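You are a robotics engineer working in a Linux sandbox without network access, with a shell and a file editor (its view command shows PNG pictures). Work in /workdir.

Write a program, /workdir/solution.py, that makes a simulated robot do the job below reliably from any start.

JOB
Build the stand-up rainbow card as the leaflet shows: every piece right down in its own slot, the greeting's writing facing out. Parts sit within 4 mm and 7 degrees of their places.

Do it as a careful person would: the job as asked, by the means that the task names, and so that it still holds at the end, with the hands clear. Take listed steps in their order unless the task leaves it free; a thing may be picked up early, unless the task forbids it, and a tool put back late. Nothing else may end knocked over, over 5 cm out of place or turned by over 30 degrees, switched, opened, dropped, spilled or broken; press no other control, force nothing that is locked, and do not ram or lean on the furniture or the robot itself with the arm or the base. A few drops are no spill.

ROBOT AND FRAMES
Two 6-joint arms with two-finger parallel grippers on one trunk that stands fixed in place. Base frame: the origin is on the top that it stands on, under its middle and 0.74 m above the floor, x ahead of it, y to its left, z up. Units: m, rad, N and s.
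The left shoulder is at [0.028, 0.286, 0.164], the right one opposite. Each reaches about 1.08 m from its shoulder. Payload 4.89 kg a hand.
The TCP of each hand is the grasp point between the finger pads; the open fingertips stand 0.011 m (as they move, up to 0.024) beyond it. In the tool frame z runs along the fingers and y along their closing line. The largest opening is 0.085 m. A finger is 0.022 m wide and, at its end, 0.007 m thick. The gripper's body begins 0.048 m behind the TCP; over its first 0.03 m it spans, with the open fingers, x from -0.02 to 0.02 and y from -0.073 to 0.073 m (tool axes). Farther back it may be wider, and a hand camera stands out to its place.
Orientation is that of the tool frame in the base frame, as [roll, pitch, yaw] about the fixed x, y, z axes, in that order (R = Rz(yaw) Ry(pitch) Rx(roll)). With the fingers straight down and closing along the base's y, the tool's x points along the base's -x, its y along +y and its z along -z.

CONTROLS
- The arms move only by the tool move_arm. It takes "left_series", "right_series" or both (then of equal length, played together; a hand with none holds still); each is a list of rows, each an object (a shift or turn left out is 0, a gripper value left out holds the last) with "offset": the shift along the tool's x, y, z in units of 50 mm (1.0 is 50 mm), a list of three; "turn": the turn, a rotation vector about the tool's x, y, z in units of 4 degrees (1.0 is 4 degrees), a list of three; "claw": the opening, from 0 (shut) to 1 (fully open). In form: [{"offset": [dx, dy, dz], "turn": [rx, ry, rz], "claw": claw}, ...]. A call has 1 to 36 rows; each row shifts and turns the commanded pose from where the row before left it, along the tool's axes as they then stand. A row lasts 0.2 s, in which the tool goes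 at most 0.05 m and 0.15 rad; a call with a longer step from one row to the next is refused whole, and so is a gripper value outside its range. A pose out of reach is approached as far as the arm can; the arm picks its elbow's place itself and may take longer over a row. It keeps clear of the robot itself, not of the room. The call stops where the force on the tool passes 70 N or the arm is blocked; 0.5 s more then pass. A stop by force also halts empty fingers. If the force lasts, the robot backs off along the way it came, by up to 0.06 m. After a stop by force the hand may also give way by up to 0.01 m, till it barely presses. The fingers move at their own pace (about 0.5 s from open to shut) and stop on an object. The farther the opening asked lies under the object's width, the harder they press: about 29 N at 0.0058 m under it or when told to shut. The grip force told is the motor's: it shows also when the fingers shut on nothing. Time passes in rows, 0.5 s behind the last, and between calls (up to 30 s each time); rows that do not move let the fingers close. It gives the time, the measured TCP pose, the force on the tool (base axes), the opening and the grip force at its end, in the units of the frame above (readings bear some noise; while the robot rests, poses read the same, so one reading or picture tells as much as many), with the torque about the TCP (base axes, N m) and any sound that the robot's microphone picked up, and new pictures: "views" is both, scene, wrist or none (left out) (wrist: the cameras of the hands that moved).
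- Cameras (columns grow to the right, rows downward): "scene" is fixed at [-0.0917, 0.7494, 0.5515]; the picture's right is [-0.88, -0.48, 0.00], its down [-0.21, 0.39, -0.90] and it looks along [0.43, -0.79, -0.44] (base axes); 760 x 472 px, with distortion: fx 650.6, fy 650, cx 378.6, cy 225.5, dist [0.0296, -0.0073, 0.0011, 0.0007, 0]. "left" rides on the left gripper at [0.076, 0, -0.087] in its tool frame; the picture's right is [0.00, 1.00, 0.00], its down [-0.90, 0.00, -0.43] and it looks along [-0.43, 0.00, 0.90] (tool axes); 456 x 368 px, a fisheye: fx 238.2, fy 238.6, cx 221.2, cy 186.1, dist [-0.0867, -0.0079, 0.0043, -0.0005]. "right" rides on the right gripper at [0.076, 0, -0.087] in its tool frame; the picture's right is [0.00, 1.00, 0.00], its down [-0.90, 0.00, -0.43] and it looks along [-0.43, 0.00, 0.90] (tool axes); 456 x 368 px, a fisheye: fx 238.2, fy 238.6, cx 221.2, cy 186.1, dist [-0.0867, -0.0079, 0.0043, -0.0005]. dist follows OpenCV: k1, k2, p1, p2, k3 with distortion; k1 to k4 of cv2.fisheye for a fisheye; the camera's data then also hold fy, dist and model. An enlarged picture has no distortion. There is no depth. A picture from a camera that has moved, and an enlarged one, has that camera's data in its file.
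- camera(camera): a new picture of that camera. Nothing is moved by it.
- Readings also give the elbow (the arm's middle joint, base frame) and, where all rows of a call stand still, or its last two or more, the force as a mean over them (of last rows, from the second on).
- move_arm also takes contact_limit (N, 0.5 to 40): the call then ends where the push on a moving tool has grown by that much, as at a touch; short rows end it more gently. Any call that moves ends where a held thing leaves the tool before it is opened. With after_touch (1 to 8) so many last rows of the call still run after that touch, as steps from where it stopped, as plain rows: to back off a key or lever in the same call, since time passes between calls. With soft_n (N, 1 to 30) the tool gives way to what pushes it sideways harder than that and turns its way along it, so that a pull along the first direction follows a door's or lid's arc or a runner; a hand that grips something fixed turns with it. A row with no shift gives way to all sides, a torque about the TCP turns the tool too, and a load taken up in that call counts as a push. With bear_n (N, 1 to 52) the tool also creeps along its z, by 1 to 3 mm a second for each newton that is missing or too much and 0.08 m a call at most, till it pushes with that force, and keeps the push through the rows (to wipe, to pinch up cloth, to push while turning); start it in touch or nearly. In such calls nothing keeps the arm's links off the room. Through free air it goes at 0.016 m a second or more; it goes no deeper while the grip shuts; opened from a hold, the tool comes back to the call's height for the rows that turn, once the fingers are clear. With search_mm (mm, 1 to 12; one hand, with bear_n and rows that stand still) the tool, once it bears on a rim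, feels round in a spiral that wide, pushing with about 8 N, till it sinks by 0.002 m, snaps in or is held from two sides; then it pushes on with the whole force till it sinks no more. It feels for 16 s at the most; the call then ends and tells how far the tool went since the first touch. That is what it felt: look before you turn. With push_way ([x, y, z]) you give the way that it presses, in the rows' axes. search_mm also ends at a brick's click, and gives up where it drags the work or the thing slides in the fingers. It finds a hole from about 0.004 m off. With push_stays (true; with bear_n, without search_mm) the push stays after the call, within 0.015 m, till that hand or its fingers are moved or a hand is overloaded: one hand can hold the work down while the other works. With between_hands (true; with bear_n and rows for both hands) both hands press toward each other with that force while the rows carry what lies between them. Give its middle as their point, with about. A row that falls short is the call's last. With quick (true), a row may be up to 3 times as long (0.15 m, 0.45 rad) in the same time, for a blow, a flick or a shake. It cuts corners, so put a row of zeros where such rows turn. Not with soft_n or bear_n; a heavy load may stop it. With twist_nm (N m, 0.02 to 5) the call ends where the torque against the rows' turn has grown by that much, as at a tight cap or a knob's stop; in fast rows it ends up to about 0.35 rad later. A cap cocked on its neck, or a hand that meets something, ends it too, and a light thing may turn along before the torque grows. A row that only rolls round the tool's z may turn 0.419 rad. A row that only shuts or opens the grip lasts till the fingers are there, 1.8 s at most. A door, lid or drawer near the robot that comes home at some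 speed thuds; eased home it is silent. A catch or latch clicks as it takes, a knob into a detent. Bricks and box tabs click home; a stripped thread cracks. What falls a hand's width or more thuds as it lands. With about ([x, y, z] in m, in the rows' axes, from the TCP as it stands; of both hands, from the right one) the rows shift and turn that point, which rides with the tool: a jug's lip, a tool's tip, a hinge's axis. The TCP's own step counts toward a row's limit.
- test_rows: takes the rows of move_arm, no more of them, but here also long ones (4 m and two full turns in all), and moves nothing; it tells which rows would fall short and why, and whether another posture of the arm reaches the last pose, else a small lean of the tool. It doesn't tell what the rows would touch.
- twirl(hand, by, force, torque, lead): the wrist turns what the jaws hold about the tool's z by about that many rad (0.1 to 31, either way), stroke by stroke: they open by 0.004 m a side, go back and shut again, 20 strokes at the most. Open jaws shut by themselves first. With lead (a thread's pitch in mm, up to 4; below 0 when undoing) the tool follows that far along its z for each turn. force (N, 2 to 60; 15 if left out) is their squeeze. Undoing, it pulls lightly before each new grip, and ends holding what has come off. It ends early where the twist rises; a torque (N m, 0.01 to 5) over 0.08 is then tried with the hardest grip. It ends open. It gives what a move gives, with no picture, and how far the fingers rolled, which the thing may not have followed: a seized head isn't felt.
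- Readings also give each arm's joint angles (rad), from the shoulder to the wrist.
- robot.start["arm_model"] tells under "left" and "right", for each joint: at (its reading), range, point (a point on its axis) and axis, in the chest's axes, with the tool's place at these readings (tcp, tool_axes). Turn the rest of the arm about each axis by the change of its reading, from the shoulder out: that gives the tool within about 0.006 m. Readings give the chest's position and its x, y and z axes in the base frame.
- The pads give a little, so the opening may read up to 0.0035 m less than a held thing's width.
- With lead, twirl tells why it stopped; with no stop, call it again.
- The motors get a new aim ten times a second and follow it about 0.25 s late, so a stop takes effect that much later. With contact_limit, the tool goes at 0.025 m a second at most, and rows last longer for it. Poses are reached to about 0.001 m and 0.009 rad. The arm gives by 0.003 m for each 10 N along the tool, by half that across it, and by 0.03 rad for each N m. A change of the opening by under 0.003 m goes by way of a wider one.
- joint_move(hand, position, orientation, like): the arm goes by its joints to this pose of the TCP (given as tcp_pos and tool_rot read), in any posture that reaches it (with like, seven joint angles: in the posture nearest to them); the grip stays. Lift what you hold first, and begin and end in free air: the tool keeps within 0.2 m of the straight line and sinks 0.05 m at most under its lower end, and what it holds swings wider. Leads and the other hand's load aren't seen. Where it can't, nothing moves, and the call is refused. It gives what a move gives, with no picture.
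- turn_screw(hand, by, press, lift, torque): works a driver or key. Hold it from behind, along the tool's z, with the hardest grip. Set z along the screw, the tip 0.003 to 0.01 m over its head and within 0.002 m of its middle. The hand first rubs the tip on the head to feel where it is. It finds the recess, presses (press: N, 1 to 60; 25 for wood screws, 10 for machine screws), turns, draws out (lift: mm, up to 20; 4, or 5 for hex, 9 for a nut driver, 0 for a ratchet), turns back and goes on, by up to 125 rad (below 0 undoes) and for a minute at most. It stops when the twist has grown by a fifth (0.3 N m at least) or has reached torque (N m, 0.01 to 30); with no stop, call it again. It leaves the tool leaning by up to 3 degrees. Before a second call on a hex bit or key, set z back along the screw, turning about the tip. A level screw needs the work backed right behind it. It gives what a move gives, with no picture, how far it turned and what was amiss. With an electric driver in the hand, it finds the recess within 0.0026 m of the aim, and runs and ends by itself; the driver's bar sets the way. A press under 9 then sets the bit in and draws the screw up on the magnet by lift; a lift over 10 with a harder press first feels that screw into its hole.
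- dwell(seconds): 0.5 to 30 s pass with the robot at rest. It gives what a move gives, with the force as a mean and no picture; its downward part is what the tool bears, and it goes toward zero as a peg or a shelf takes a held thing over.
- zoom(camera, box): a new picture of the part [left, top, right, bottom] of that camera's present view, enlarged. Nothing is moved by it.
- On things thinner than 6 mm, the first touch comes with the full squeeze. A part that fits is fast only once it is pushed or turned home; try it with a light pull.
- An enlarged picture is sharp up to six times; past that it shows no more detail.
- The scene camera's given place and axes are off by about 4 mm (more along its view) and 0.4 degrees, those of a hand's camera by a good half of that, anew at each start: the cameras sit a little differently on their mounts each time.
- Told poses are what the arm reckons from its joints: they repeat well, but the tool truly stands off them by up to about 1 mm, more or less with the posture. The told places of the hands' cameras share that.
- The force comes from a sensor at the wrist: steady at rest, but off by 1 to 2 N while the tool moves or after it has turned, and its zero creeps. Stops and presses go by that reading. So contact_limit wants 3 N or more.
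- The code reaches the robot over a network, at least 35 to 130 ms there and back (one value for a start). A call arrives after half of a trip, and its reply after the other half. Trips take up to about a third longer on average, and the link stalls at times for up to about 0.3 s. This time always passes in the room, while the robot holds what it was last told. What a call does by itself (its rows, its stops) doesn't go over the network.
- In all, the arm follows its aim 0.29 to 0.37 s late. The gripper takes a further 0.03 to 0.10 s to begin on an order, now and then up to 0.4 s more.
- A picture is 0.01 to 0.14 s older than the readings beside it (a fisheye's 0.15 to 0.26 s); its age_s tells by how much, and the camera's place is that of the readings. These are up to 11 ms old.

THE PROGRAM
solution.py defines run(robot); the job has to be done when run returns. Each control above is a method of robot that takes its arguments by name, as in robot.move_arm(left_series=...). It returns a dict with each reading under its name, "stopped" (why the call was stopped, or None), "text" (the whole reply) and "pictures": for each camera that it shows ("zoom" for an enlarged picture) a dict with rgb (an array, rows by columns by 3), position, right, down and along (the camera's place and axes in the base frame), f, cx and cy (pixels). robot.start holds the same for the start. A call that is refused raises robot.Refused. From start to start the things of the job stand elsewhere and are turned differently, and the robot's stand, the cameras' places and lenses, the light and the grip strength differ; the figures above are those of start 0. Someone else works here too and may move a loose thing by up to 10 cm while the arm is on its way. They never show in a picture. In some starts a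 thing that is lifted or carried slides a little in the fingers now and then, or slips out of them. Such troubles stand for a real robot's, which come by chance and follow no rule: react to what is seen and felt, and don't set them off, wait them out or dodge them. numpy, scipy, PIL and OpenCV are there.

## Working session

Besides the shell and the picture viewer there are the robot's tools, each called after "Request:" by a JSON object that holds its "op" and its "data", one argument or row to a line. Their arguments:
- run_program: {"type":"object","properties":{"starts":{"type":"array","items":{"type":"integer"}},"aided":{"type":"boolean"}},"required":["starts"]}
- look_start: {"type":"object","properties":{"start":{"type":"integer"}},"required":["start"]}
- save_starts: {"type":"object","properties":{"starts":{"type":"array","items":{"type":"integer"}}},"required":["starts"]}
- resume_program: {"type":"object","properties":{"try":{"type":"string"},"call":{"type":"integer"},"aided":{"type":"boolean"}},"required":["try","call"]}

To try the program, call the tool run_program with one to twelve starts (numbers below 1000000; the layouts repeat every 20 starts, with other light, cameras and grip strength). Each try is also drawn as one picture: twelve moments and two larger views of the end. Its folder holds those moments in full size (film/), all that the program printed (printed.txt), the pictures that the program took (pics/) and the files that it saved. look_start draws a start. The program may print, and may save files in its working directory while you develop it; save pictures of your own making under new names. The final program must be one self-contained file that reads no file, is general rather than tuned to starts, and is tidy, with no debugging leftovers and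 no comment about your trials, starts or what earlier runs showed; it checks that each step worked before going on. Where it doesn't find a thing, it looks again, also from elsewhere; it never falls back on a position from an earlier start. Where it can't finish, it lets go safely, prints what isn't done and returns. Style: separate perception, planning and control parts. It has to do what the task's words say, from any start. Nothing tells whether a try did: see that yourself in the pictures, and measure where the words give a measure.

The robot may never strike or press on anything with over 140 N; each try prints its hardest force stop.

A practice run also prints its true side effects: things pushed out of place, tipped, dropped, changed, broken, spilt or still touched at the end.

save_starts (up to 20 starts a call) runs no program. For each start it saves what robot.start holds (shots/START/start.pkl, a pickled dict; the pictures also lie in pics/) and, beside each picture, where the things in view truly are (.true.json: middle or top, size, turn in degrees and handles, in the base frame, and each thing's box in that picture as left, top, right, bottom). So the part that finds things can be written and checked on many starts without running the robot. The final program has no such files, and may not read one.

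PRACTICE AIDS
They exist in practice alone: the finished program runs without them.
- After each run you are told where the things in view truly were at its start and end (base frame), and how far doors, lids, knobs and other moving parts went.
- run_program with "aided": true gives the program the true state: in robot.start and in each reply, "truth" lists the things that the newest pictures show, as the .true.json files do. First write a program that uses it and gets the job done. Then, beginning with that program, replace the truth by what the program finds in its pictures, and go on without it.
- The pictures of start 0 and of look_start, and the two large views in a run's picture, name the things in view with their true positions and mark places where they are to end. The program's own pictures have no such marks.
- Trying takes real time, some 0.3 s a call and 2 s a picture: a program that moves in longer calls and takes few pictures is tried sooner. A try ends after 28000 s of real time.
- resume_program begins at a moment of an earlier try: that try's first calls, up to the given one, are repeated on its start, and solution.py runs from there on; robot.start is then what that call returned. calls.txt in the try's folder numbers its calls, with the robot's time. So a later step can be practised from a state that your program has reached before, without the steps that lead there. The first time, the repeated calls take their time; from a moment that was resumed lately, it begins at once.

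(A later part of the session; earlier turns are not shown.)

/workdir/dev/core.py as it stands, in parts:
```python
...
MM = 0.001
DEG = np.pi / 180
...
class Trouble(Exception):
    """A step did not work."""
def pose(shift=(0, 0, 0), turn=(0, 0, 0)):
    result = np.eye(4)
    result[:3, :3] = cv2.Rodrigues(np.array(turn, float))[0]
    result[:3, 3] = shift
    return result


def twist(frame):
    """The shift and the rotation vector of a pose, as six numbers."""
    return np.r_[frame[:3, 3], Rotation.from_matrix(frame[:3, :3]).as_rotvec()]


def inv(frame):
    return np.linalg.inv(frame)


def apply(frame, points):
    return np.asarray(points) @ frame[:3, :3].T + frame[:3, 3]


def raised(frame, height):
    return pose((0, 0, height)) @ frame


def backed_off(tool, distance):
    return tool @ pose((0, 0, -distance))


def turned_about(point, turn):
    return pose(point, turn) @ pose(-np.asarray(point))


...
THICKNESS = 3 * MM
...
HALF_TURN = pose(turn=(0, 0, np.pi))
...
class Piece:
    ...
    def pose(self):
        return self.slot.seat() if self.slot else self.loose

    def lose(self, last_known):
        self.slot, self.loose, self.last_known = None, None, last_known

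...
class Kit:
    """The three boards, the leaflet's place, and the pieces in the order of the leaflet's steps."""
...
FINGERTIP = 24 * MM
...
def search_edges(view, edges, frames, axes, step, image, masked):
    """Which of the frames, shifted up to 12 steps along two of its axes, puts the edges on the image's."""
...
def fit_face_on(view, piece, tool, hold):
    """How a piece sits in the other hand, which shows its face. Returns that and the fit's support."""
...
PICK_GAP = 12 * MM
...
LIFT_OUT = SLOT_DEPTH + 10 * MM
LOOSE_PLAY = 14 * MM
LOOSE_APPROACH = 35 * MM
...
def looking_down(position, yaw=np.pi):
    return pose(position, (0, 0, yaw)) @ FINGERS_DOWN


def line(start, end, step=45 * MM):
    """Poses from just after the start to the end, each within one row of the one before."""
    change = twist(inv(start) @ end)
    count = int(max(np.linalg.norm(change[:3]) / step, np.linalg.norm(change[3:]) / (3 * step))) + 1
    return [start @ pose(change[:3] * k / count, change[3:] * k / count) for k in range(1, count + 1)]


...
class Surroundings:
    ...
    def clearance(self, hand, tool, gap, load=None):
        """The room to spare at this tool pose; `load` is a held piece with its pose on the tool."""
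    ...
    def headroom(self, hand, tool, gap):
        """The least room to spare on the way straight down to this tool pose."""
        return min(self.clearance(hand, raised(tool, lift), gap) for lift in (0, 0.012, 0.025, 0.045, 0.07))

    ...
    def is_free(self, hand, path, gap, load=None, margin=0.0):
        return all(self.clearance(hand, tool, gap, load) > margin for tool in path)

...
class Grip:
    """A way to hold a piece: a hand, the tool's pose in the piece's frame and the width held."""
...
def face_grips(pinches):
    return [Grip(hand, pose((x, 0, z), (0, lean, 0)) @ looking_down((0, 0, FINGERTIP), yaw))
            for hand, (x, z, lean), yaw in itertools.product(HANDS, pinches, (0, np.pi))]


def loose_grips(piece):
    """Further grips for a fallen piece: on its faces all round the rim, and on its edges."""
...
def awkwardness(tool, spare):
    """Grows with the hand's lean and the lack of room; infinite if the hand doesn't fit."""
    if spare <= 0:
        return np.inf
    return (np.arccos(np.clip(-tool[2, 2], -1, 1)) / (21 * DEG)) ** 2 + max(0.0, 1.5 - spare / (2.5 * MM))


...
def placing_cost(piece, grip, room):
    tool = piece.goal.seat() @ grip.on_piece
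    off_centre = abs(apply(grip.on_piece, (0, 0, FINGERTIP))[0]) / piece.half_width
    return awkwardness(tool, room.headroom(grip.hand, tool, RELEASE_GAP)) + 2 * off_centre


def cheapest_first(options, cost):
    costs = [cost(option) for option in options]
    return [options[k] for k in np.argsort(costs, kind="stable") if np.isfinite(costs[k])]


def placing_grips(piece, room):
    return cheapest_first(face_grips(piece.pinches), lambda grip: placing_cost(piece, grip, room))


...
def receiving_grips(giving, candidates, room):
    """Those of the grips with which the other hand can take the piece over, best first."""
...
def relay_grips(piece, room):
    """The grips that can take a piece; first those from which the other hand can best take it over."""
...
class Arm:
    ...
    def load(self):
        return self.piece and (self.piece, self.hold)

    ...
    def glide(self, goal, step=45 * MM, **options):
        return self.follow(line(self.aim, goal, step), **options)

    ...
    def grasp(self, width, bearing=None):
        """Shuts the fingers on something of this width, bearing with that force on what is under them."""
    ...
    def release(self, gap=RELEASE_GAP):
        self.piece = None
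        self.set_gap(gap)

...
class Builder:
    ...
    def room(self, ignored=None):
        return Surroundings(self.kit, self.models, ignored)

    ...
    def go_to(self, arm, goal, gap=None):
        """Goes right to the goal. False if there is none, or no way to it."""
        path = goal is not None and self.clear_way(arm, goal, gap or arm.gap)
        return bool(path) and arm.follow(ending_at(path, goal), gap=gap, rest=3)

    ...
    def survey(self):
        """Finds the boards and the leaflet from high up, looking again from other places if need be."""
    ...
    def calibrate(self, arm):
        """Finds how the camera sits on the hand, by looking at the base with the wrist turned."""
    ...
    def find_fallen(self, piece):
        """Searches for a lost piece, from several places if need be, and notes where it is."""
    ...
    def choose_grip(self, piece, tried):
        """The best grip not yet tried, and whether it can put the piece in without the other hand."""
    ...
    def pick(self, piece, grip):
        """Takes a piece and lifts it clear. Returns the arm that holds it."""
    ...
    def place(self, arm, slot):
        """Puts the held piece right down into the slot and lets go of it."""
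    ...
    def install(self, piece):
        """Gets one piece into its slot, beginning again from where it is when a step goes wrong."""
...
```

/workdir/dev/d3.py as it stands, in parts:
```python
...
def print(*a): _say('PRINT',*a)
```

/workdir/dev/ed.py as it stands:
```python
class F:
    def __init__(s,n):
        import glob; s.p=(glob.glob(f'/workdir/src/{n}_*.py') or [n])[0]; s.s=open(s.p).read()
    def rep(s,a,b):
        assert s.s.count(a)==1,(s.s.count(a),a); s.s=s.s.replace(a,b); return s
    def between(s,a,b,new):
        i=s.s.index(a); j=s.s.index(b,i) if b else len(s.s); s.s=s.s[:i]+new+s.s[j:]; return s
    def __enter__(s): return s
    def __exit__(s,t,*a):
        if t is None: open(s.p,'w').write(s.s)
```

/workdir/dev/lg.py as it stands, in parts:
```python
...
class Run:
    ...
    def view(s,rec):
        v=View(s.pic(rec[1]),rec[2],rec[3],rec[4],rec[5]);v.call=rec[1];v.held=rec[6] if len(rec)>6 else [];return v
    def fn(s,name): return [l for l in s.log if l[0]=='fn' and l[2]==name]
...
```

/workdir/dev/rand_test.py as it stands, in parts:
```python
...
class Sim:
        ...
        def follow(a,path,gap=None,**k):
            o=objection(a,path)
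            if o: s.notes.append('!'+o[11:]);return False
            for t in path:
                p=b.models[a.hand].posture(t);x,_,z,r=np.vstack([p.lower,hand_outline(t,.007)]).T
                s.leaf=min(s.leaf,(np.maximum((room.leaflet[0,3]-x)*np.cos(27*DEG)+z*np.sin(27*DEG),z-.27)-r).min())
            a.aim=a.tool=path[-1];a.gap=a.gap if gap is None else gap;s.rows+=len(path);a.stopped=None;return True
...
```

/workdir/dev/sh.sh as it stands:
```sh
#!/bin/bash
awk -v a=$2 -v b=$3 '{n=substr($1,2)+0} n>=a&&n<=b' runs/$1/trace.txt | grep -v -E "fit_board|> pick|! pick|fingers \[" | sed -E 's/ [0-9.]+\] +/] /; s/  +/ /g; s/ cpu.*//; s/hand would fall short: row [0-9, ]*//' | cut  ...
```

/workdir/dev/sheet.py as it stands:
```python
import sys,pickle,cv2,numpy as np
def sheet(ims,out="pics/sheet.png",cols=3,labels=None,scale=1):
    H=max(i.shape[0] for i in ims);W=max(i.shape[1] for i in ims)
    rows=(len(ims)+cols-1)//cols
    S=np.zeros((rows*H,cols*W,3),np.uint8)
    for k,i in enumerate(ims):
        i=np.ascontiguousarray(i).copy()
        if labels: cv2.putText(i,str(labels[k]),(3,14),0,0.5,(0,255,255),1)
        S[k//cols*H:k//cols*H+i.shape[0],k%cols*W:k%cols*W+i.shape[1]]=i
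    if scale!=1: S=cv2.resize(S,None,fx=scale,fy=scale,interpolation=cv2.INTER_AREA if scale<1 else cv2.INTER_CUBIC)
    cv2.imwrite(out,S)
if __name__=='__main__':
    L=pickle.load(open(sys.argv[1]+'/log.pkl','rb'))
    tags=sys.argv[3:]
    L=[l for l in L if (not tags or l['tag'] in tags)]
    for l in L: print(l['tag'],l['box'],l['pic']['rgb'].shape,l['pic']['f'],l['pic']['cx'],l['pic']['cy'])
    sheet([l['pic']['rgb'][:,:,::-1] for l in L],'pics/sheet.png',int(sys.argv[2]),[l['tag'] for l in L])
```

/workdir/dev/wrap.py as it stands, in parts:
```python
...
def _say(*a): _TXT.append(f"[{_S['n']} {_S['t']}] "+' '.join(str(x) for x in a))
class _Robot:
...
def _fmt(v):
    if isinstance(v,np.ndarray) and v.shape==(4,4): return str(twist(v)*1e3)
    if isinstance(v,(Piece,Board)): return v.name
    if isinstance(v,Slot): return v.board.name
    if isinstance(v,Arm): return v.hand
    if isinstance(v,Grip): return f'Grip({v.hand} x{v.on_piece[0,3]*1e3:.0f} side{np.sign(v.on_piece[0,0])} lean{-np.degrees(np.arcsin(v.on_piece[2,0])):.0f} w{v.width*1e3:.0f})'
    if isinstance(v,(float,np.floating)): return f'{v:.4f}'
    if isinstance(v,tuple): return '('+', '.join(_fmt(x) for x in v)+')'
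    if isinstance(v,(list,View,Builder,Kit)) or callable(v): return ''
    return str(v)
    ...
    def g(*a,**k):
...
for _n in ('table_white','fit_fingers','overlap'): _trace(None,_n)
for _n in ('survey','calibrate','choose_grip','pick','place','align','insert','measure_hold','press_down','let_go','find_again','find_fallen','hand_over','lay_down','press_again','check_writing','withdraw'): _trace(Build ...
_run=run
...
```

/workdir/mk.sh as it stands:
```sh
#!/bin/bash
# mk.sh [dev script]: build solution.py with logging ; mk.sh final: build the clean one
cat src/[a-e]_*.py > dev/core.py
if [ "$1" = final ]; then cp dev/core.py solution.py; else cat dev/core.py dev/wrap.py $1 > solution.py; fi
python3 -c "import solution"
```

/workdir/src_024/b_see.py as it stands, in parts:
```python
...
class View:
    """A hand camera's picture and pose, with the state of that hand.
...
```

```bash
cd /workdir && cat > dev/e1.py <<'E'
from ed import F
with F('b') as f:
    f.rep('''    turned = [guess @ turned_about(pinch, (0, angle, 0)) for angle in np.arange(-15, 15.1, 0.5) * DEG]
    frame = search_edges(view, edges, turned, (0, 2), MM, image, masked)''',
'''    slipped = [guess @ turned_about(pinch, (0, angle * DEG, 0)) @ pose((0, 0, -drop * MM))
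               for drop in (0, 18) for angle in np.arange(-20, 20.1, 0.5)]
    frame = search_edges(view, edges, slipped, (0, 2), MM, image, masked)''')
E
(cd dev && python3 e1.py) && ./mk.sh && cat > dev/t_face.py <<'E'
from lg import *
import time
n=0;bad=0
for d in sorted(glob.glob('runs/02[1-8]_*')):
    if not os.path.exists(d+'/log.pkl'): continue
    r=Run(d[5:8]+':'+d.split('start')[1]);K={p.name:p for p in Kit().pieces}
    for l in r.fn('fit_face_on'):
        v=r.view(l[3][0]);p=K[l[3][1][1]];t=time.time()
        h,s=fit_face_on(v,p,l[3][2],l[3][3]);n+=1
        e=np.abs(apply(h,p.points)-apply(l[5][0],p.points)).max()*1e3
        if e>.7 or s<.55: print(d[5:],l[1],p.name,'%.1f'%e,'%.2f %.2f'%(s,l[5][1]))
print(n,time.time()-t)
E
python3 dev/t_face.py; cat runs/027_start3322/pics/516_zoom.json | head -c 600; grep -E "choose_grip sky|solve_mount|table_white" runs/028_start3322/trace.txt | cut -c1-150
```

```text
023_start28 102 left cloud 21.4 0.48 0.78
125 0.8494000434875488
{"position": [0.36, -0.192, 0.4116], "right": [-1.0, 0.0005, 0.0037], "down": [0.0037, 0.0097, 0.9999], "along": [0.0005, 0.9999, -0.0097], "f": 364.0, "cx": 191.0, "cy": 350.4, "age_s": 0.234}[4 5.9]   table_white -> [0.99 1.01 1.  ] cpu 0.1
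[6 5.9]   table_white -> [0.96 1.01 1.03] cpu 0.0
[20 29.9]   solve_mount -> ([  76.84    1.12  -88.   -346.75 -346.47 1544.23], 1.9075) cpu 0.0
[35 58.5]   solve_mount -> ([  77.55    1.37  -88.33 -346.04 -348.39 1537.12], 1.6355) cpu 0.0
[441 769.5]   choose_grip sky panel -> (Grip(left x21 side1.0 lean-0 w3), True) cpu 0.7
```

```bash
cd /workdir && cp src_024/b_see.py src/ && cat > dev/e1.py <<'E'
from ed import F
with F('e') as f:
    f.rep('''            hold, support = fit_face_on(view, arm.piece, arm.tool, arm.hold)
''','''            fits = [fit_face_on(view, arm.piece, arm.tool, arm.hold @ pose((0, 0, -drop))) for drop in (0, 17 * MM)]
            hold, support = max(fits, key=lambda fit: fit[1])
''')
E
(cd dev && python3 e1.py) && ./mk.sh && python3 - <<'E'
import re
s=open('dev/t_face.py').read()
s=s.replace("h,s=fit_face_on(v,p,l[3][2],l[3][3])","h,s=max((fit_face_on(v,p,l[3][2],l[3][3]@pose((0,0,-q))) for q in (0,.017)),key=lambda f:f[1])")
s+='''
K=Kit();p=K.pieces[-1]
for n,yaw in ((516,0),(516,np.pi),(521,0),(521,np.pi)):
    f=f'runs/027_start3322/pics/{n}_zoom';P=json.load(open(f+'.json'));P['rgb']=cv2.imread(f+'.png')[:,:,::-1]
    W=pose((0.36,-.08,.44),(64*DEG,0,0))@looking_down((0,0,0),-np.pi/2);T=looking_down((.36,.08,.42),yaw)
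    v=View(P,W@pose(np.array([77.55,1.37,-88.33])*MM,np.array([-346.04,-348.39,1537.12])*MM),np.ones(3),W,.007)
    H=inv(face_grips([(.021,.152,0)])[0].on_piece)
    for q in (0,.017):
        h,s=fit_face_on(v,p,T,H@pose((0,0,-q)));print(n,yaw>1,q,twist(inv(H)@h)*1e3,round(s,2))
'''
open('dev/t_face.py','w').write(s)
E
python3 dev/t_face.py
```

```text
125 0.800062894821167
516 False 0 [  7.74   0.   -12.09  -0.   -52.89   0.  ] 0.43
516 False 0.017 [  8.36  -0.   -20.54   0.   -54.76   0.  ] 0.92
516 True 0 [ 2.87  0.   -1.24  0.    4.06 -0.  ] 0.26
516 True 0.017 [  0.24  -0.   -18.74  -0.    54.85  -0.  ] 0.48
521 False 0 [  54.44   -0.     -9.05    0.   -245.95   -0.  ] 0.19
521 False 0.017 [-14.24  -0.   -18.06   0.    52.15  -0.  ] 0.45
521 True 0 [  8.65  -0.   -11.61  -0.   -55.88  -0.  ] 0.43
521 True 0.017 [  9.06  -0.   -20.52   0.   -52.95  -0.  ] 0.84
```

```bash
cd /workdir && cat > dev/e1.py <<'E'
from ed import F
with F('c') as f:
    f.rep('''LOOSE_APPROACH = 35 * MM
''','''LOOSE_APPROACH = 35 * MM
RIM_BITE = 14 * MM
''')
    f.rep('''    """A way to hold a piece: a hand, the tool's pose in the piece's frame and the width held."""
    hand: str
    on_piece: np.ndarray
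    width: float = THICKNESS
''','''    """A way to hold a piece: a hand, the tool's pose in the piece's frame and the width held.

    With a `slant`, the fingers close at that angle to the faces, and the piece turns as it is lifted.
    """
    hand: str
    on_piece: np.ndarray
    width: float = THICKNESS
    slant: float = 0.0

    @property
    def span(self):
        """The gap at which the fingers meet the piece."""
        return self.width / np.cos(self.slant) + RIM_BITE * abs(np.tan(self.slant))

    @property
    def opening(self):
        return self.span + LOOSE_PLAY * np.cos(self.slant) ** 2

    def taking(self, frame):
        """The tool's pose for taking a piece that has this pose."""
        return frame @ self.on_piece @ turned_about((0, 0, FINGERTIP - RIM_BITE / 2), (self.slant, 0, 0))
''')
    f.rep('''    tips = points - 14 * MM * normals
    grips = face_grips(np.c_[tips[:, 0], tips[:, 2], np.arctan2(normals[:, 0], normals[:, 2])])
''','''    tips = points - RIM_BITE * normals
    pinches = np.c_[tips[:, 0], tips[:, 2], np.arctan2(normals[:, 0], normals[:, 2])]
    grips = [Grip(grip.hand, grip.on_piece, slant=slant * DEG)
             for grip in face_grips(pinches) for slant in (0, 35, -35)]
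''')
    f.between('def taking_cost(','def placing_cost(','''def gathering_cost(frame, grip, room):
    """The cost of taking a loose piece that has this pose."""
    tool, gap = grip.taking(frame), grip.opening
    if tool[2, 2] > -0.3:
        return np.inf
    spare = min(room.clearance(grip.hand, backed_off(tool, distance * MM), gap) for distance in (4, 18))
    if spare > 0:
        spare = min(spare, room.headroom(grip.hand, backed_off(tool, LOOSE_APPROACH), gap))
    return awkwardness(tool, spare) + 10 * abs(grip.slant)


def taking_cost(piece, grip, room):
    if not piece.slot:
        return gathering_cost(piece.pose, grip, room)
    tool = grip.taking(piece.pose)
    return awkwardness(tool, room.headroom(grip.hand, tool, PICK_GAP))


''')
    f.rep('''    def routes(self, hand, start, goal, gap, load=None):
''','''    def way_out(self, hand, tool, gap, load):
        """A pose at or beside this one, from which the load can rise without catching on anything."""
        def spare(spot):
            return min(MM, *(self.clearance(hand, each, gap, load)
                             for each in line(spot, raised(spot, self.top - LIFT_OUT), 10 * MM)))

        shifts = [(0, 0, 0)] + [reach * MM * np.array([np.cos(heading * DEG), np.sin(heading * DEG), 0])
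                                for reach in (10, 20, 30) for heading in range(0, 360, 45)]
        return max((pose(shift) @ tool for shift in shifts), key=spare)

    def routes(self, hand, start, goal, gap, load=None):
''')
    f.s=f.s.rstrip('\n')+'''


def slides(piece, room):
    """Ways to draw a lying piece under the shut fingertips to where it can be taken: hand, pose, shift."""
    if abs(piece.pose[2, 1]) < 0.95:
        return
    middle = apply(piece.pose, piece.points[cdist(piece.points, piece.points).max(axis=1).argmin()])
    presses = [(hand, looking_down(middle + (0, 0, FINGERTIP), yaw * DEG))
               for hand in HANDS for yaw in range(0, 360, 45)]
    grips = loose_grips(piece)
    for reach, heading in itertools.product((0.04, 0.07, 0.11), np.arange(0, 360, 45) * DEG):
        shift = pose(reach * piece.pose[:3, :3] @ (np.cos(heading), 0, np.sin(heading)))
        free = [(hand, tool, shift) for hand, tool in presses
                if room.is_free(hand, line(raised(tool, 6 * MM), raised(shift @ tool, 6 * MM), 12 * MM), 0,
                                (piece, inv(tool) @ piece.pose))]
        if free and any(np.isfinite(gathering_cost(shift @ piece.pose, grip, room)) for grip in grips):
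            yield from cheapest_first(free, lambda way: -room.headroom(*way[:2], 0))


'''
with F('d') as f:
    f.rep('''    def follow(self, path, gap=None, limit=None, rest=2):''','''    def follow(self, path, gap=None, limit=None, bearing=None, rest=2):''')
    f.rep('''        options = {"contact_limit": limit} if limit else {}
''','''        options = {name: force for name, force in (("contact_limit", limit), ("bear_n", bearing)) if force}
''')
    f.rep('''    def grasp(self, width, bearing=None):
        """Shuts the fingers on something of this width, bearing with that force on what is under them."""''',
'''    def grasp(self, grip, bearing=None):
        """Shuts the fingers for this grip, bearing with that force on what is under them."""''')
    f.rep('0.8 * width - MM < self.gap < 1.2 * width + 3 * MM','0.8 * grip.width - MM < self.gap < 1.2 * grip.span + 3 * MM')
with F('e') as f:
    f.rep('arm.grasp(THICKNESS)\n        return tool','arm.grasp(grip)\n        return tool')
    f.rep('taker.grasp(THICKNESS)','taker.grasp(grip)')
    f.rep('arm.grasp(grip.width, bearing','arm.grasp(grip, bearing')
    f.rep('''        """The best grip not yet tried, and whether it can put the piece in without the other hand."""''',
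          '''        """The best grip not yet tried, or None, and whether it can put the piece in without the other hand."""''')
    f.rep('''piece.pose @ grip.on_piece, grip.width + LOOSE_PLAY, piece):
                return grip, False
        raise Trouble("no hand can take it there")
''','''grip.taking(piece.pose), grip.opening, piece):
                return grip, False
        return None, False

    def slide(self, piece):
        """Draws a fallen piece to where it can be taken, with the fingertips bearing on it."""
        for hand, tool, shift in slides(piece, self.room()):
            arm = self.arms[hand]
            if self.go_to(arm, raised(tool, 15 * MM), gap=0.0):
                if not arm.glide(raised(tool, -8 * MM), step=1.5 * MM, limit=4):
                    arm.glide(shift @ arm.aim, step=5 * MM, bearing=4)
                piece.lose(shift @ piece.pose)
                arm.glide(raised(arm.aim, 0.05), step=10 * MM)
                return
        raise Trouble("no hand can take it there")
''')
    f.rep('''        pinch = piece.pose @ grip.on_piece
        if not self.go_to(arm, backed_off(pinch, LOOSE_APPROACH), grip.width + LOOSE_PLAY):''',
'''        pinch = grip.taking(piece.pose)
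        if not self.go_to(arm, backed_off(pinch, LOOSE_APPROACH), grip.opening):''')
    f.between('        error = twist(inv(piece.pose @ grip.on_piece) @ tool)','            piece.slot = slot\n            raise Trouble("it does not come free")',
'''        error = twist(inv(grip.taking(piece.pose)) @ tool)
        arm.piece, arm.hold = piece, inv(grip.on_piece @ pose(error[:3] * (1, 0, 1), error[3:] * (0, 1, 0)))
        droop = apply(rest, piece.points)[:, 2].min() - apply(tool @ arm.hold, piece.points)[:, 2].min()
        clear = raised(arm.aim, LIFT_OUT + max(droop, 0))
        piece.lose(rest)
        if not slot:
            clear = self.room().way_out(arm.hand, clear, grip.width, arm.load)
        if not arm.glide(clear, step=4 * MM, limit=8, rest=0):
            arm.glide(tool, step=2 * MM, limit=12)
            arm.release(grip.span + 6 * MM)
''')
    f.rep('''                    tried.append(grip)
''','''                    if grip is None:
                        self.slide(piece)
                        continue
                    tried.append(grip)
''')
E
(cd dev && python3 e1.py) && sed -i "s/'lay_down',/'lay_down','slide',/; s/ w{v.width\*1e3:.0f})/ w{v.width*1e3:.0f} z{v.on_piece[2,3]*1e3:.0f} s{v.slant:.1f})/" dev/wrap.py && ./mk.sh && cat > dev/t_sky.py <<'E'
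from rand_test import *
for k in (2,3,8,15):
  for name in ('lean','rack','rack+side','table'):
    s=Sim(k);b=s.b;K=b.kit;sky=K.pieces[-1]
    for p in K.pieces[:-1]: p.slot=p.goal
    W=K.boards[1].pose;sky.slot=None
    sky.loose={'lean':W@pose((.015,.056,.002),(-60*DEG,0,0)),'rack':W@pose((0,.105,.0015),(90*DEG,0,0)),'rack+side':W@pose((-.035,.08,.0015),(90*DEG,0,0)),'table':W@pose((-.22,.08,-.0175),(90*DEG,0,0))}[name]
    t=time.time();room=b.room();G=relay_grips(sky,room);pl=placing_grips(sky,room)
    print(k,name,len(G),[(g.hand[0],(apply(g.on_piece,(0,0,FINGERTIP))[::2]*1e3).round().astype(int).tolist(),round(float(g.slant),1),len(receiving_grips(g,pl,room))) for g in G[:3]],round(time.time()-t,1),end=' ')
    if not G:
        t=time.time();w=next(slides(sky,room),None);print(w and (w[0],w[2][:3,3].round(3)),round(time.time()-t,1),end='')
    print()
E
python3 dev/t_sky.py
```

```text
2 lean 18 [('l', [86, 50], -0.6, 18), ('l', [86, 93], -0.6, 18), ('r', [86, 50], -0.6, 18)] 3.7 
2 rack 0 [] 0.4 ('left', array([ 0.  , -0.04,  0.  ])) 0.2
2 rack+side 6 [('l', [-86, 136], -0.6, 18), ('l', [-86, 93], -0.6, 18), ('l', [-86, 50], -0.6, 18)] 1.8 
2 table 0 [] 0.4 None 1.6
3 lean 14 [('r', [86, 93], -0.6, 18), ('r', [86, 136], -0.6, 18), ('r', [86, 93], 0.6, 18)] 2.7 
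3 rack 0 [] 0.4 ('left', array([-0.003, -0.04 ,  0.   ])) 0.2
3 rack+side 6 [('l', [-86, 136], -0.6, 15), ('l', [-86, 93], -0.6, 15), ('l', [-86, 50], -0.6, 15)] 1.5 
3 table 0 [] 0.3 None 1.3
8 lean 7 [('r', [86, 93], 0.6, 18), ('l', [-86, 136], -0.6, 9), ('l', [-86, 93], -0.6, 9)] 1.3 
8 rack 0 [] 0.3 ('left', array([ 0.006, -0.04 ,  0.   ])) 0.2
8 rack+side 4 [('l', [-86, 50], -0.6, 9), ('l', [-86, 50], 0.6, 9), ('r', [-85, 158], 0.6, 3)] 0.8 
8 table 0 [] 0.3 None 2.6
15 lean 18 [('l', [86, 50], -0.6, 18), ('l', [86, 93], -0.6, 18), ('r', [86, 50], -0.6, 18)] 3.9 
15 rack 0 [] 0.5 ('left', array([ 0.  , -0.04,  0.  ])) 0.1
15 rack+side 6 [('l', [-86, 136], -0.6, 18), ('l', [-86, 93], -0.6, 18), ('l', [-86, 50], -0.6, 18)] 1.9 
15 table 0 [] 0.4 None 2.1
```

```bash
cd /workdir && cat > dev/d5.py <<'E'

# practice set-up: the sky panel is set down askew on a board, so that it topples and has to be gathered up
def print(*a): _say('PRINT',*a)
def _lay(s,sky,frames):
    grip,_=s.choose_grip(sky,[]) if sky.slot is sky.home else (placing_grips(sky,s.room(sky))[0],0)
    arm=s.pick(sky,grip)
    for F in frames:
        for T in (F@inv(arm.hold),F@HALF_TURN@inv(arm.hold)):
            T=raised(T,.02)
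            if s.room().is_free(arm.hand,line(raised(T,.15),T,.01),.02,arm.load) and s.go_to(arm,T):
                arm.glide(raised(arm.aim,-.04),step=3*MM,limit=4);sky.lose(arm.tool@arm.hold);arm.release(.012);arm.glide(raised(arm.aim,.06),step=.01)
                return True
    s.place(arm,sky.goal)
def _dev(robot):
    import builtins
    s=Builder(robot);s.survey()
    for a in s.arms.values(): s.calibrate(a)
    sky=s.kit.pieces[-1];rng=np.random.default_rng();out=[]
    B=s.kit.base
    for k in range(2):
        if k==0: frames=[s.kit.racks[0].pose@pose((rng.normal(0,.01),.11,0),(0,0,0))@pose(turn=(-.15,0,0))]
        else: frames=[B.pose@pose((rng.normal(0,.01),y*.053,0),(0,0,rng.normal(0,.2)))@pose(turn=(y*.15,0,0)) for y in (1,-1,1,-1)]
        try:
            laid=_lay(s,sky,frames)
            if laid and k==1:
                s.find_fallen(sky)
                with contextlib.suppress(Trouble): s.slide(sky)
            if laid: s.install(sky)
            out.append('ok' if laid else 'skip')
        except Trouble as e:
            out.append('FAIL');break
    builtins.print(*out)
ATTEMPTS=4
E
./mk.sh dev/d5.py
```

```text
(no output)
```

Request:
{"op": "run_program", "data": {
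  "starts": [2,3,9,13],
  "aided": true
}}

```text
start 2: the program ran to its end; ended at 385 s after 200 calls; force stops 0; side effects: none; picture: runs/029_start2/film.png
truly, at the start (base frame, m): slotted card base middle [0.212, 0.085, 0.01], turned 4.0 degrees; greeting banner middle [0.263, -0.202, 0.024], turned -91.0 degrees; paper cloud middle [0.316, -0.156, 0.03], turned -91.0 degrees; paper cloud middle [0.315, -0.25, 0.03], turned -91.0 degrees; purple rainbow arch middle [0.238, 0.31, 0.034], turned -90.0 degrees; blue rainbow arch middle [0.272, 0.31, 0.04], turned -90.0 degrees; green rainbow arch middle [0.306, 0.31, 0.046], turned -90.0 degrees; yellow rainbow arch middle [0.34, 0.31, 0.052], turned -90.0 degrees; orange rainbow arch middle [0.374, 0.31, 0.058], turned -90.0 degrees; red rainbow arch middle [0.408, 0.31, 0.064], turned -90.0 degrees; pink paper balloon middle [0.372, -0.161, 0.071], turned -91.0 degrees; teal paper balloon middle [0.37, -0.245, 0.083], turned -91.0 degrees; purple paper balloon middle [0.43, -0.244, 0.086], turned -91.0 degrees; paper sun middle [0.431, -0.164, 0.083], turned -91.0 degrees; sky panel middle [0.441, 0.31, 0.09], turned -90.0 degrees; rainbow card leaflet middle [0.594, 0.098, 0.133], turned -88.0 degrees
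truly, at the end (base frame, m): slotted card base middle [0.212, 0.085, 0.01], turned 5.0 degrees; greeting banner middle [0.263, -0.202, 0.024], turned -91.0 degrees; paper cloud middle [0.316, -0.156, 0.03], turned -91.0 degrees; paper cloud middle [0.315, -0.25, 0.03], turned -91.0 degrees; purple rainbow arch middle [0.238, 0.31, 0.034], turned -90.0 degrees; blue rainbow arch middle [0.272, 0.31, 0.04], turned -90.0 degrees; green rainbow arch middle [0.306, 0.31, 0.046], turned -90.0 degrees; yellow rainbow arch middle [0.34, 0.31, 0.052], turned -90.0 degrees; orange rainbow arch middle [0.374, 0.31, 0.058], turned -90.0 degrees; red rainbow arch middle [0.408, 0.31, 0.064], turned -90.0 degrees; pink paper balloon middle [0.372, -0.161, 0.071], turned -91.0 degrees; teal paper balloon middle [0.37, -0.245, 0.083], turned -91.0 degrees; purple paper balloon middle [0.43, -0.244, 0.086], turned -91.0 degrees; paper sun middle [0.431, -0.164, 0.083], turned -91.0 degrees; sky panel middle [0.208, 0.145, 0.09], turned 5.0 degrees; wide drying rack middle [0.34, 0.31, 0.01], turned -90.0 degrees
ok ok

start 3: the program ran to its end; ended at 1488 s after 734 calls; force stops 0; side effects: none; picture: runs/029_start3/film.png
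truly, at the start (base frame, m): slotted card base middle [0.195, 0.027, 0.01], turned 72.0 degrees; greeting banner middle [0.206, -0.204, 0.024], turned -93.0 degrees; paper cloud middle [0.261, -0.16, 0.03], turned -93.0 degrees; paper cloud middle [0.256, -0.253, 0.03], turned -93.0 degrees; purple rainbow arch middle [0.188, 0.335, 0.034], turned -95.0 degrees; blue rainbow arch middle [0.222, 0.332, 0.04], turned -95.0 degrees; green rainbow arch middle [0.256, 0.329, 0.046], turned -95.0 degrees; yellow rainbow arch middle [0.29, 0.326, 0.052], turned -95.0 degrees; orange rainbow arch middle [0.324, 0.323, 0.058], turned -95.0 degrees; red rainbow arch middle [0.358, 0.32, 0.064], turned -95.0 degrees; pink paper balloon middle [0.317, -0.167, 0.071], turned -93.0 degrees; teal paper balloon middle [0.311, -0.251, 0.083], turned -93.0 degrees; purple paper balloon middle [0.371, -0.253, 0.086], turned -93.0 degrees; paper sun middle [0.376, -0.173, 0.083], turned -93.0 degrees; sky panel middle [0.39, 0.317, 0.09], turned -95.0 degrees; rainbow card leaflet middle [0.54, 0.074, 0.133], turned -89.0 degrees
truly, at the end (base frame, m): slotted card base middle [0.195, 0.027, 0.01], turned 72.0 degrees; greeting banner middle [0.208, -0.202, 0.024], turned -94.0 degrees; paper cloud middle [0.262, -0.159, 0.03], turned -94.0 degrees; paper cloud middle [0.257, -0.253, 0.03], turned -94.0 degrees; purple rainbow arch middle [0.188, 0.335, 0.034], turned -95.0 degrees; blue rainbow arch middle [0.223, 0.332, 0.04], turned -95.0 degrees; green rainbow arch middle [0.257, 0.329, 0.046], turned -95.0 degrees; yellow rainbow arch middle [0.291, 0.326, 0.052], turned -95.0 degrees; orange rainbow arch middle [0.325, 0.323, 0.058], turned -95.0 degrees; red rainbow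 arch middle [0.358, 0.32, 0.064], turned -95.0 degrees; pink paper balloon middle [0.318, -0.167, 0.071], turned -94.0 degrees; teal paper balloon middle [0.315, -0.251, 0.083], turned -94.0 degrees; purple paper balloon middle [0.375, -0.253, 0.086], turned -94.0 degrees; paper sun middle [0.377, -0.173, 0.083], turned -94.0 degrees; sky panel middle [0.138, 0.045, 0.09], turned 72.0 degrees; wide drying rack middle [0.29, 0.326, 0.01], turned -95.0 degrees
ok ok

start 9: the program ran to its end; ended at 428 s after 234 calls; force stops 0; side effects: rb purple is still touched; picture: runs/029_start9/film.png
truly, at the start (base frame, m): slotted card base middle [0.372, -0.032, 0.01], turned 95.0 degrees; greeting banner middle [0.269, -0.258, 0.024], turned -87.0 degrees; paper cloud middle [0.318, -0.208, 0.03], turned -87.0 degrees; paper cloud middle [0.324, -0.302, 0.03], turned -87.0 degrees; purple rainbow arch middle [0.239, 0.217, 0.034], turned -82.0 degrees; blue rainbow arch middle [0.272, 0.221, 0.04], turned -82.0 degrees; green rainbow arch middle [0.306, 0.226, 0.046], turned -82.0 degrees; yellow rainbow arch middle [0.34, 0.231, 0.052], turned -82.0 degrees; orange rainbow arch middle [0.373, 0.236, 0.058], turned -82.0 degrees; red rainbow arch middle [0.407, 0.241, 0.064], turned -82.0 degrees; pink paper balloon middle [0.375, -0.21, 0.071], turned -87.0 degrees; teal paper balloon middle [0.379, -0.294, 0.083], turned -87.0 degrees; purple paper balloon middle [0.439, -0.288, 0.086], turned -87.0 degrees; paper sun middle [0.434, -0.208, 0.083], turned -87.0 degrees; sky panel middle [0.439, 0.246, 0.09], turned -82.0 degrees; rainbow card leaflet middle [0.607, -0.015, 0.133], turned -89.0 degrees
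truly, at the end (base frame, m): slotted card base middle [0.372, -0.032, 0.01], turned 95.0 degrees; greeting banner middle [0.269, -0.258, 0.024], turned -87.0 degrees; paper cloud middle [0.318, -0.208, 0.03], turned -87.0 degrees; paper cloud middle [0.324, -0.302, 0.03], turned -87.0 degrees; purple rainbow arch middle [0.218, 0.213, 0.034], turned -79.0 degrees; blue rainbow arch middle [0.251, 0.22, 0.04], turned -79.0 degrees; green rainbow arch middle [0.284, 0.227, 0.046], turned -79.0 degrees; yellow rainbow arch middle [0.317, 0.233, 0.052], turned -79.0 degrees; orange rainbow arch middle [0.433, 0.132, 0.021], turned 62.0 degrees; red rainbow arch middle [0.291, 0.388, 0.014], turned 97.0 degrees; pink paper balloon middle [0.375, -0.21, 0.071], turned -87.0 degrees; teal paper balloon middle [0.379, -0.294, 0.083], turned -87.0 degrees; purple paper balloon middle [0.439, -0.288, 0.086], turned -87.0 degrees; paper sun middle [0.434, -0.208, 0.083], turned -87.0 degrees; sky panel middle [0.414, -0.007, 0.022], turned 77.0 degrees; wide drying rack middle [0.317, 0.234, 0.01], turned -79.0 degrees
ok FAIL

start 13: the program ran to its end; ended at 793 s after 423 calls; force stops 0; side effects: none; picture: runs/029_start13/film.png
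truly, at the start (base frame, m): slotted card base middle [0.242, 0.069, 0.01], turned -41.0 degrees; greeting banner middle [0.27, -0.196, 0.024], turned -88.0 degrees; paper cloud middle [0.32, -0.147, 0.03], turned -88.0 degrees; paper cloud middle [0.323, -0.241, 0.03], turned -88.0 degrees; purple rainbow arch middle [0.245, 0.314, 0.034], turned -89.0 degrees; blue rainbow arch middle [0.279, 0.314, 0.04], turned -89.0 degrees; green rainbow arch middle [0.313, 0.315, 0.046], turned -89.0 degrees; yellow rainbow arch middle [0.347, 0.315, 0.052], turned -89.0 degrees; orange rainbow arch middle [0.381, 0.316, 0.058], turned -89.0 degrees; red rainbow arch middle [0.415, 0.316, 0.064], turned -89.0 degrees; pink paper balloon middle [0.377, -0.15, 0.071], turned -88.0 degrees; teal paper balloon middle [0.379, -0.234, 0.083], turned -88.0 degrees; purple paper balloon middle [0.438, -0.229, 0.086], turned -88.0 degrees; paper sun middle [0.435, -0.15, 0.083], turned -88.0 degrees; sky panel middle [0.448, 0.317, 0.09], turned -89.0 degrees; rainbow card leaflet middle [0.591, 0.03, 0.133], turned -90.0 degrees
truly, at the end (base frame, m): slotted card base middle [0.241, 0.072, 0.01], turned -41.0 degrees; greeting banner middle [0.27, -0.196, 0.024], turned -88.0 degrees; paper cloud middle [0.32, -0.147, 0.03], turned -88.0 degrees; paper cloud middle [0.324, -0.241, 0.03], turned -88.0 degrees; purple rainbow arch middle [0.237, 0.316, 0.034], turned -86.0 degrees; blue rainbow arch middle [0.271, 0.318, 0.04], turned -86.0 degrees; green rainbow arch middle [0.305, 0.32, 0.046], turned -86.0 degrees; yellow rainbow arch middle [0.339, 0.322, 0.052], turned -86.0 degrees; orange rainbow arch middle [0.012, 0.007, 0.002], turned 117.0 degrees; red rainbow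 arch middle [0.127, -0.044, 0.011], turned -147.0 degrees; pink paper balloon middle [0.377, -0.15, 0.071], turned -88.0 degrees; teal paper balloon middle [0.379, -0.234, 0.083], turned -88.0 degrees; purple paper balloon middle [0.439, -0.23, 0.086], turned -88.0 degrees; paper sun middle [0.436, -0.15, 0.083], turned -88.0 degrees; sky panel middle [0.279, 0.116, 0.09], turned -41.0 degrees; wide drying rack middle [0.339, 0.323, 0.01], turned -86.0 degrees
ok ok
```

```bash
cd /workdir; cat > dev/ov.sh <<'E'
#!/bin/bash
# overview of a run from call a to b
awk -v a=${2:-0} -v b=${3:-9999} '{n=substr($1,2)+0} n>=a&&n<=b' runs/$1/trace.txt | grep -E "> (pick|slide|hand_over|lay_down|press_again|find_again)|PRINT|locate_loose|face_on|thud|Error" | sed -E 's/ cpu.*//; s/ [0-9.]+\]/]/; s/ +/ /g; s/([0-9])\.[0-9]{2,}/\1/g; s/sky panel//; s/side-?1.0 //; s/move.*heard/heard/' | cut -c1-90 | tr '\n' ';'; echo
E
for s in 2 9 13 3; do echo == $s; bash dev/ov.sh 029_start$s | head -c 2300; done
```

```text
== 2
[38] > pick  Grip(left x21 lean-0 w3 z176 s0.0);[66] locate_loose  -> [ 450 313.8 20 578 574.4 1491];[67] > pick  Grip(left x-110 lean-90 w3 z50 s0.6);[74] > hand_over left;[89] face_on [ 2.5 0. 1 -0. 11 -0. ] 0;[89] face_on [ 2 -0. 12 -0. 12 -0. ] 0;[107] > pick  Grip(left x21 lean-0 w3 z176 s0.0);[137] locate_loose  -> [ 191 128 23 1577 52 52];[137] > slide ;[157] locate_loose  -> [ 192 127.6 24 1581 50 51];[158] > pick  Grip(left x110 lean90 w3 z136 s-0.6);[164] > hand_over left;[180] face_on [-3 -0. 2 -0. 4 -0. ] 0;[180] face_on [-3 0. 12 -0. 5 0. ] 0;
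== 9
[38] > pick  Grip(left x21 lean-0 w3 z176 s0.0);[66] locate_loose  -> [ 409 329 27 1532 670 455];[67] > pick  Grip(left x-64 lean-0 w3 z-10 s-0.6);[73] > hand_over left;[77] heard: thud, thud;[88] face_on [ 2 -0. 5 0. -59 0. ] 0;[88] face_on [ 3 0. 10 0. -60 -0. ] 0;[108] > pick  Grip(left x21 lean-0 w3 z176 s0.0);[140] locate_loose  -> [ 330 -12 25 1205.3 1260 1258];[140] > slide ;[164] locate_loose  -> [ 329 13 25 1200.3 1262 1286];[165] > pick  Grip(left x92 lean0 w3 z6 s-0.6);[169] PRINT The : the fingers met something.;[186] locate_loose  -> [ 332 14.3 25 1247 1193 1195];[187] > pick  Grip(left x92 lean-0 w3 z6 s0.6);[190] PRINT The : the fingers met something.;[207] locate_loose  -> [ 336 13 24.7 1277 1117 1126];[207] > slide ;[229] locate_loose  -> [ 327 12 26 1269 1145 1150];[230] > pick  Grip(left x92 lean0 w3 z6 s-0.6);[234] PRINT The : the fingers met something.;
== 13
[38] > pick  Grip(left x21 lean-0 w3 z176 s0.0);[66] locate_loose  -> [ 433 400 26 1556 546 340];[67] > pick  Grip(left x-64 lean-0 w3 z-10 s-0.6);[73] > hand_over left;[85] heard: thud, thud, thud;[89] face_on [-20 0. 1 0. 39 -0. ] 0;[89] face_on [-56 -0. 3 0. 254 0. ] 0;[94] face_on [-12 -0. 4 0. 75 0. ] 0;[94] face_on [-30 0. 6 -0. 237 0. ] 0;[94] PRINT The : its place in the fingers could not be measured.;[110] > pick  Grip(left x21 lean-0 w3 z176 s0.0);[136] > pick  Grip(left x21 lean-0 w3 z176 s0.0);[164] locate_loose  -> [ 265 94 22 1429 -695.5 -728];[164] > slide ;[184] locate_loose  -> [ 277 77 25 1468 -672 -723];[187] > pick  Grip(left x87 lean7 w3 z182 s-0.6);[195] > hand_over left;[214] face_on [ 16 0. -7 0. -95 -0. ] 0;[214] face_on [ 17 -0. 0 0. -97 0. ] 0;[237] face_on [-4 0. -1 -0. 27 0. ] 0;[237] face_on [-4 0. 3 -0. 27 -0. ] 0;[261] face_on [-0 0. -0 0. -0 0. ] 0;[261] face_on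 [-0 0. 12 0. 0 0. ] 0;[310] face_on [-0 -0. -0 -0. 4 0. ] 0;[310] face_on [-0 -0. 4 -0. 4 0. ] 0;[381] heard: thud;[381] PRINT The : it slipped out of the fingers.;[396] locate_loose  -> [ 231 -68 8 1143 138 362];[399] > pick  Grip(right x21 lean-0 w3 z176 s0.0);
== 3
[38] > pick  Grip(left x21 lean-0 w3 z176 s0.0);[64] locate_loose  -> [ 520 298 142 1672 -1851.4 -769];[65] > pick  Grip(left x110 lean90 w3 z93 s-0.6);[71] > hand_over left;[87] face_on [-7 0. 4 -0. 41 -0. ] 0;[87] face_on [-7.8 0. 6.3 -0. 40 0. ] 0;[114] face_on [ 0 -0. 0 -0. 0 0. ] 0;[114] face_on [ 0 0. 3 -0. -1.4 0. ] 0;[145] face_on [ 5 -0. -3 0. -39 -0. ] 0;[145] face_on [ 5 -0. 13.3 0. -40 -0. ] 0;[195] face_on [ 6 0. -0 0. -28 -0. ] 0;[195] face_on [ 6 0. 9 0. -29 0. ] 0;[264] face_on [-0 0. 0 0. 1 -0. ] 0;[264] face_on [-0 0. 2 0. 2 -0. ] 0;[335] face_on [-0 -0. 0.4 -0. 2 -0. ] 0;[335] face_on [-0 0. 4. -0. 1 -0. ] 0;[335] PRINT The : it does not go into its slot.;[360] face_on [ 11 -0. -1 -0. -79 0. ] 0;[360] face_on [ 11 -0. 11 -0. -78 0. ] 0;[387] face_on [ 0 -0. 0 -0. -0 0. ] 0;[387] face_on [ 0 0. 12.6 -0. 0.8 0. ] 0;[440] face_on [ 1 0. -0.3 0. -8.7 -0. ] 0;[440] face_on [ 1.5 0. 3 0. -7 0. ] 0;[504] face_on [ 0 0. 0 0. -7 0. ] 0;[504] face_on [ 0 0. 3 0. -5 0. ] 0;[566] face_on [ 0 0. -0 0. -1 -0. ] 0;[566] face_on [ 0 0. 11 0. 0 -0. ] 0;[566] > lay_down right;[588] locate_loose  -> [ 315 260 85 2032.8 -422 -250];[589] > pick  Grip(right x-64 lean0 w3 z-10 s0.6);[595] > hand_over right;[613] face_on [ 0 0. 0 0. -10.5 0. ] 0;[613] face_on [ 0 0. 6. 0. -11.4 0. ] 0;[628] > pick  Grip(left x21 lean-0 w3 z176 s0.0);[656] locate_loose  -> [ 150 38 21. 1473 600.4 596];[656] > slide ;[678] locate_loose  -> [ 142 27 21 1479 601 595];[681] > pick  Grip(left x-110 lean-90 w3 z136 s-0.6);[688] > hand_over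 left;[706] face_on [-1 -0. -1 0. 22.7 -0. ] 0;[706] face_on [-1 -0. 15 0. 22 0. ] 0;
```

```bash
cd /workdir && bash dev/sh.sh 029_start3 87 140 120 | head -70; grep -E "fit_board" runs/029_start3/trace.txt | awk '{n=substr($1,2)+0} n>=88&&n<=140' | sed -E 's/ cpu.*//; s/ +/ /g; s/fit_board card base//' | awk 'NR%2==0' | cut -c1-100
```

```text
[87] face_on [-7.24 0. 4.12 -0. 41.35 -0. ] 0.8717948717948718
[87] face_on [-7.8 0. 6.3 -0. 40.83 0. ] 0.48863636363636365
[87] hand_over -> right
[87] > place right card base
[89] move l 22 [437.2 352. 418.9] F [-0.6, 2.2, -4.6] gap 0.0168 0.0 
[91] move r 36 [159.5 61.4 367.8] F [-0.1, 2.1, -0.7] gap 0.0027 19.9 
[92] move r 5 [145.4 66.1 364.3] F [0.43, 1.74, -0.6] gap 0.0027 20.0 
[93] edge_on [-0. 0.05 0. -0.11 -0. 1.28]
[94] move r 11 [146.3 66.1 213.2] F [0.47, 1.76, -0.41] gap 0.0027 20.7 
[96] move r 10 3.5 [144.6 65.5 194.6] F [-0.13, 0.4, -0.91] gap 0.0027 20.1 
[97] move r 8 3.5 [143.6 64.8 194.2] F [0.02, -0.27, -0.54] gap 0.0027 20.5 
[97] align -> True
[98] move r 5 4 [143.5 65.1 190.7] F [-0.18, 0.01, -0.39] gap 0.0027 20.2 
[99] move r 6 8 [143.6 65.4 190.4] F [0.1, 0.2, 0.6] gap 0.0027 20.5 stopped in row 5 (right hand): TOUCH
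[99] insert -> 0.0134
[100] move r 9 [143.6 65.1 213.3] F [0.25, 0.09, -0.93] gap 0.0027 20.2 
[102] move r 10 3.5 [143.7 65.2 194.6] F [-0.05, 0.0, -0.56] gap 0.0027 20.0 
[103] move r 8 3.5 [144.2 65.8 194.7] F [-0.06, -0.02, -0.53] gap 0.0027 20.9 
[104] move r 8 3.5 [144. 65.2 193.7] F [-0.16, 0.04, -0.9] gap 0.0027 20.2 
[104] align -> True
[105] move r 5 4 [144.1 65.2 190.6] F [0.08, -0.3, -0.08] gap 0.0027 21.1 
[106] move r 6 8 [144. 65.2 190.2] F [-0.97, -1.79, 8.18] gap 0.0027 20.8 stopped in row 6 (right hand): TOUCH
[106] insert -> 0.0136
[107] move r 9 [143.7 65. 213.2] F [0.02, 0.23, -1.21] gap 0.0027 20.3 
[108] > measure_hold right
[110] move r 36 [338. -52.2 412.8] F [-11.5, 9.9, -6.4] gap 0.0027 20.5 
[111] move r 8 [359.9 -79.1 420.6] F [-11.59, 10.2, -6.81] gap 0.0027 20.1 
[113] move l 25 [359.1 81.4 439.3] F [2.78, 7.0, -5.78] gap 0.0168 0.0 
[114] face_on [ 0.02 -0. 0.18 -0. 0.71 0. ] 0.8522727272727273
[114] face_on [ 0.25 0. 3.15 -0. -1.4 0. ] 0.48011363636363635
[116] move l 22 [437.1 351.6 419. ] F [-0.6, 2.0, -4.8] gap 0.0168 0.1 
[118] move r 36 [158.5 61.4 367.5] F [-0.4, 0.9, -1.2] gap 0.0027 20.7 
[119] move r 5 [144.5 65.6 364.3] F [-0.23, 0.31, -0.97] gap 0.0027 20.9 
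[120] edge_on [-0. 0.13 0. 0.81 -0. 0.03]
[121] move r 11 [145. 65.5 213.6] F [0.12, 0.42, -1.22] gap 0.0027 21.0 
[123] move r 10 3.5 [144.5 65.7 194.5] F [-0.35, 0.06, -0.87] gap 0.0027 20.2 
[124] move r 8 3.5 [144.3 64.9 194.4] F [0.34, -0.13, -0.59] gap 0.0027 20.4 
[125] move r 8 3.5 [143.3 65.5 194.2] F [-0.28, -0.12, -0.52] gap 0.0027 20.0 
[125] align -> True
[126] move r 5 4 [143.1 65.5 190.8] F [0.44, -0.05, -0.56] gap 0.0027 21.1 
[127] move r 7 8 [143.2 65.5 190.3] F [0.1, -0.2, 0.6] gap 0.0027 20.2 stopped in row 6 (right hand): TOUCH
[127] insert -> 0.0136
[128] move r 9 [143.1 65.5 214.1] F [-0.32, -0.23, -1.06] gap 0.0027 20.8 
[130] move r 10 3.5 [143.3 66. 194.1] F [-0.01, 0.2, -0.31] gap 0.0027 20.8 
[131] move r 8 3.5 [144.1 65.2 194.3] F [0.02, -0.02, -0.81] gap 0.0027 20.4 
[132] move r 8 3.5 [142.7 65. 193.8] F [-0.07, -0.14, -0.68] gap 0.0027 20.3 
[133] move r 8 3.5 [144. 66.3 194.6] F [0.01, 0.13, -1.0] gap 0.0027 20.3 
[134] move r 8 3.5 [144.1 66.2 194.2] F [0.49, 0.03, -0.7] gap 0.0027 20.3 
[135] move r 8 3.5 [143.5 66.1 193.7] F [-0.48, 0.07, -0.66] gap 0.0027 20.4 
[135] align -> True
[136] move r 5 4 [143.5 66. 190.9] F [0.36, -0.59, 0.56] gap 0.0027 20.2 
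[137] move r 7 8 [143.4 65.7 190.7] F [-1.12, -3.8, 9.9] gap 0.0027 20.3 stopped in row 7 (right hand): TOUCH
[137] insert -> 0.0140
[138] move r 9 [143.2 65.8 214. ] F [-0.2, -0.02, -0.87] gap 0.0027 20.3 
[139] > measure_hold right

[93 173.9]  -> ([ 195.83 27.46 19.19 0.23 -0.68 1262.35], 1.0000)
[95 176.9]  -> ([ 195.55 27.01 19.01 0.42 -0.3 1262.38], 1.0000)
[101 187.8]  -> ([ 195.61 27.01 18.69 0.43 -0.51 1263.94], 1.0000)
[108 201.1]  -> ([ 195.26 27.03 18.72 0.66 -0.13 1263.21], 1.0000)
[120 233.4]  -> ([ 195.61 27.01 19.17 0.07 -0.41 1264.31], 1.0000)
[122 236.5]  -> ([ 195.51 27.25 18.94 0.48 -0.39 1263.66], 1.0000)
[129 249.7]  -> ([ 195.44 27.28 18.96 0.48 -0.62 1263.16], 1.0000)
[139 270.1]  -> ([ 195.4 27.51 18.68 0.74 -0.35 1264.05], 1.0000)
```

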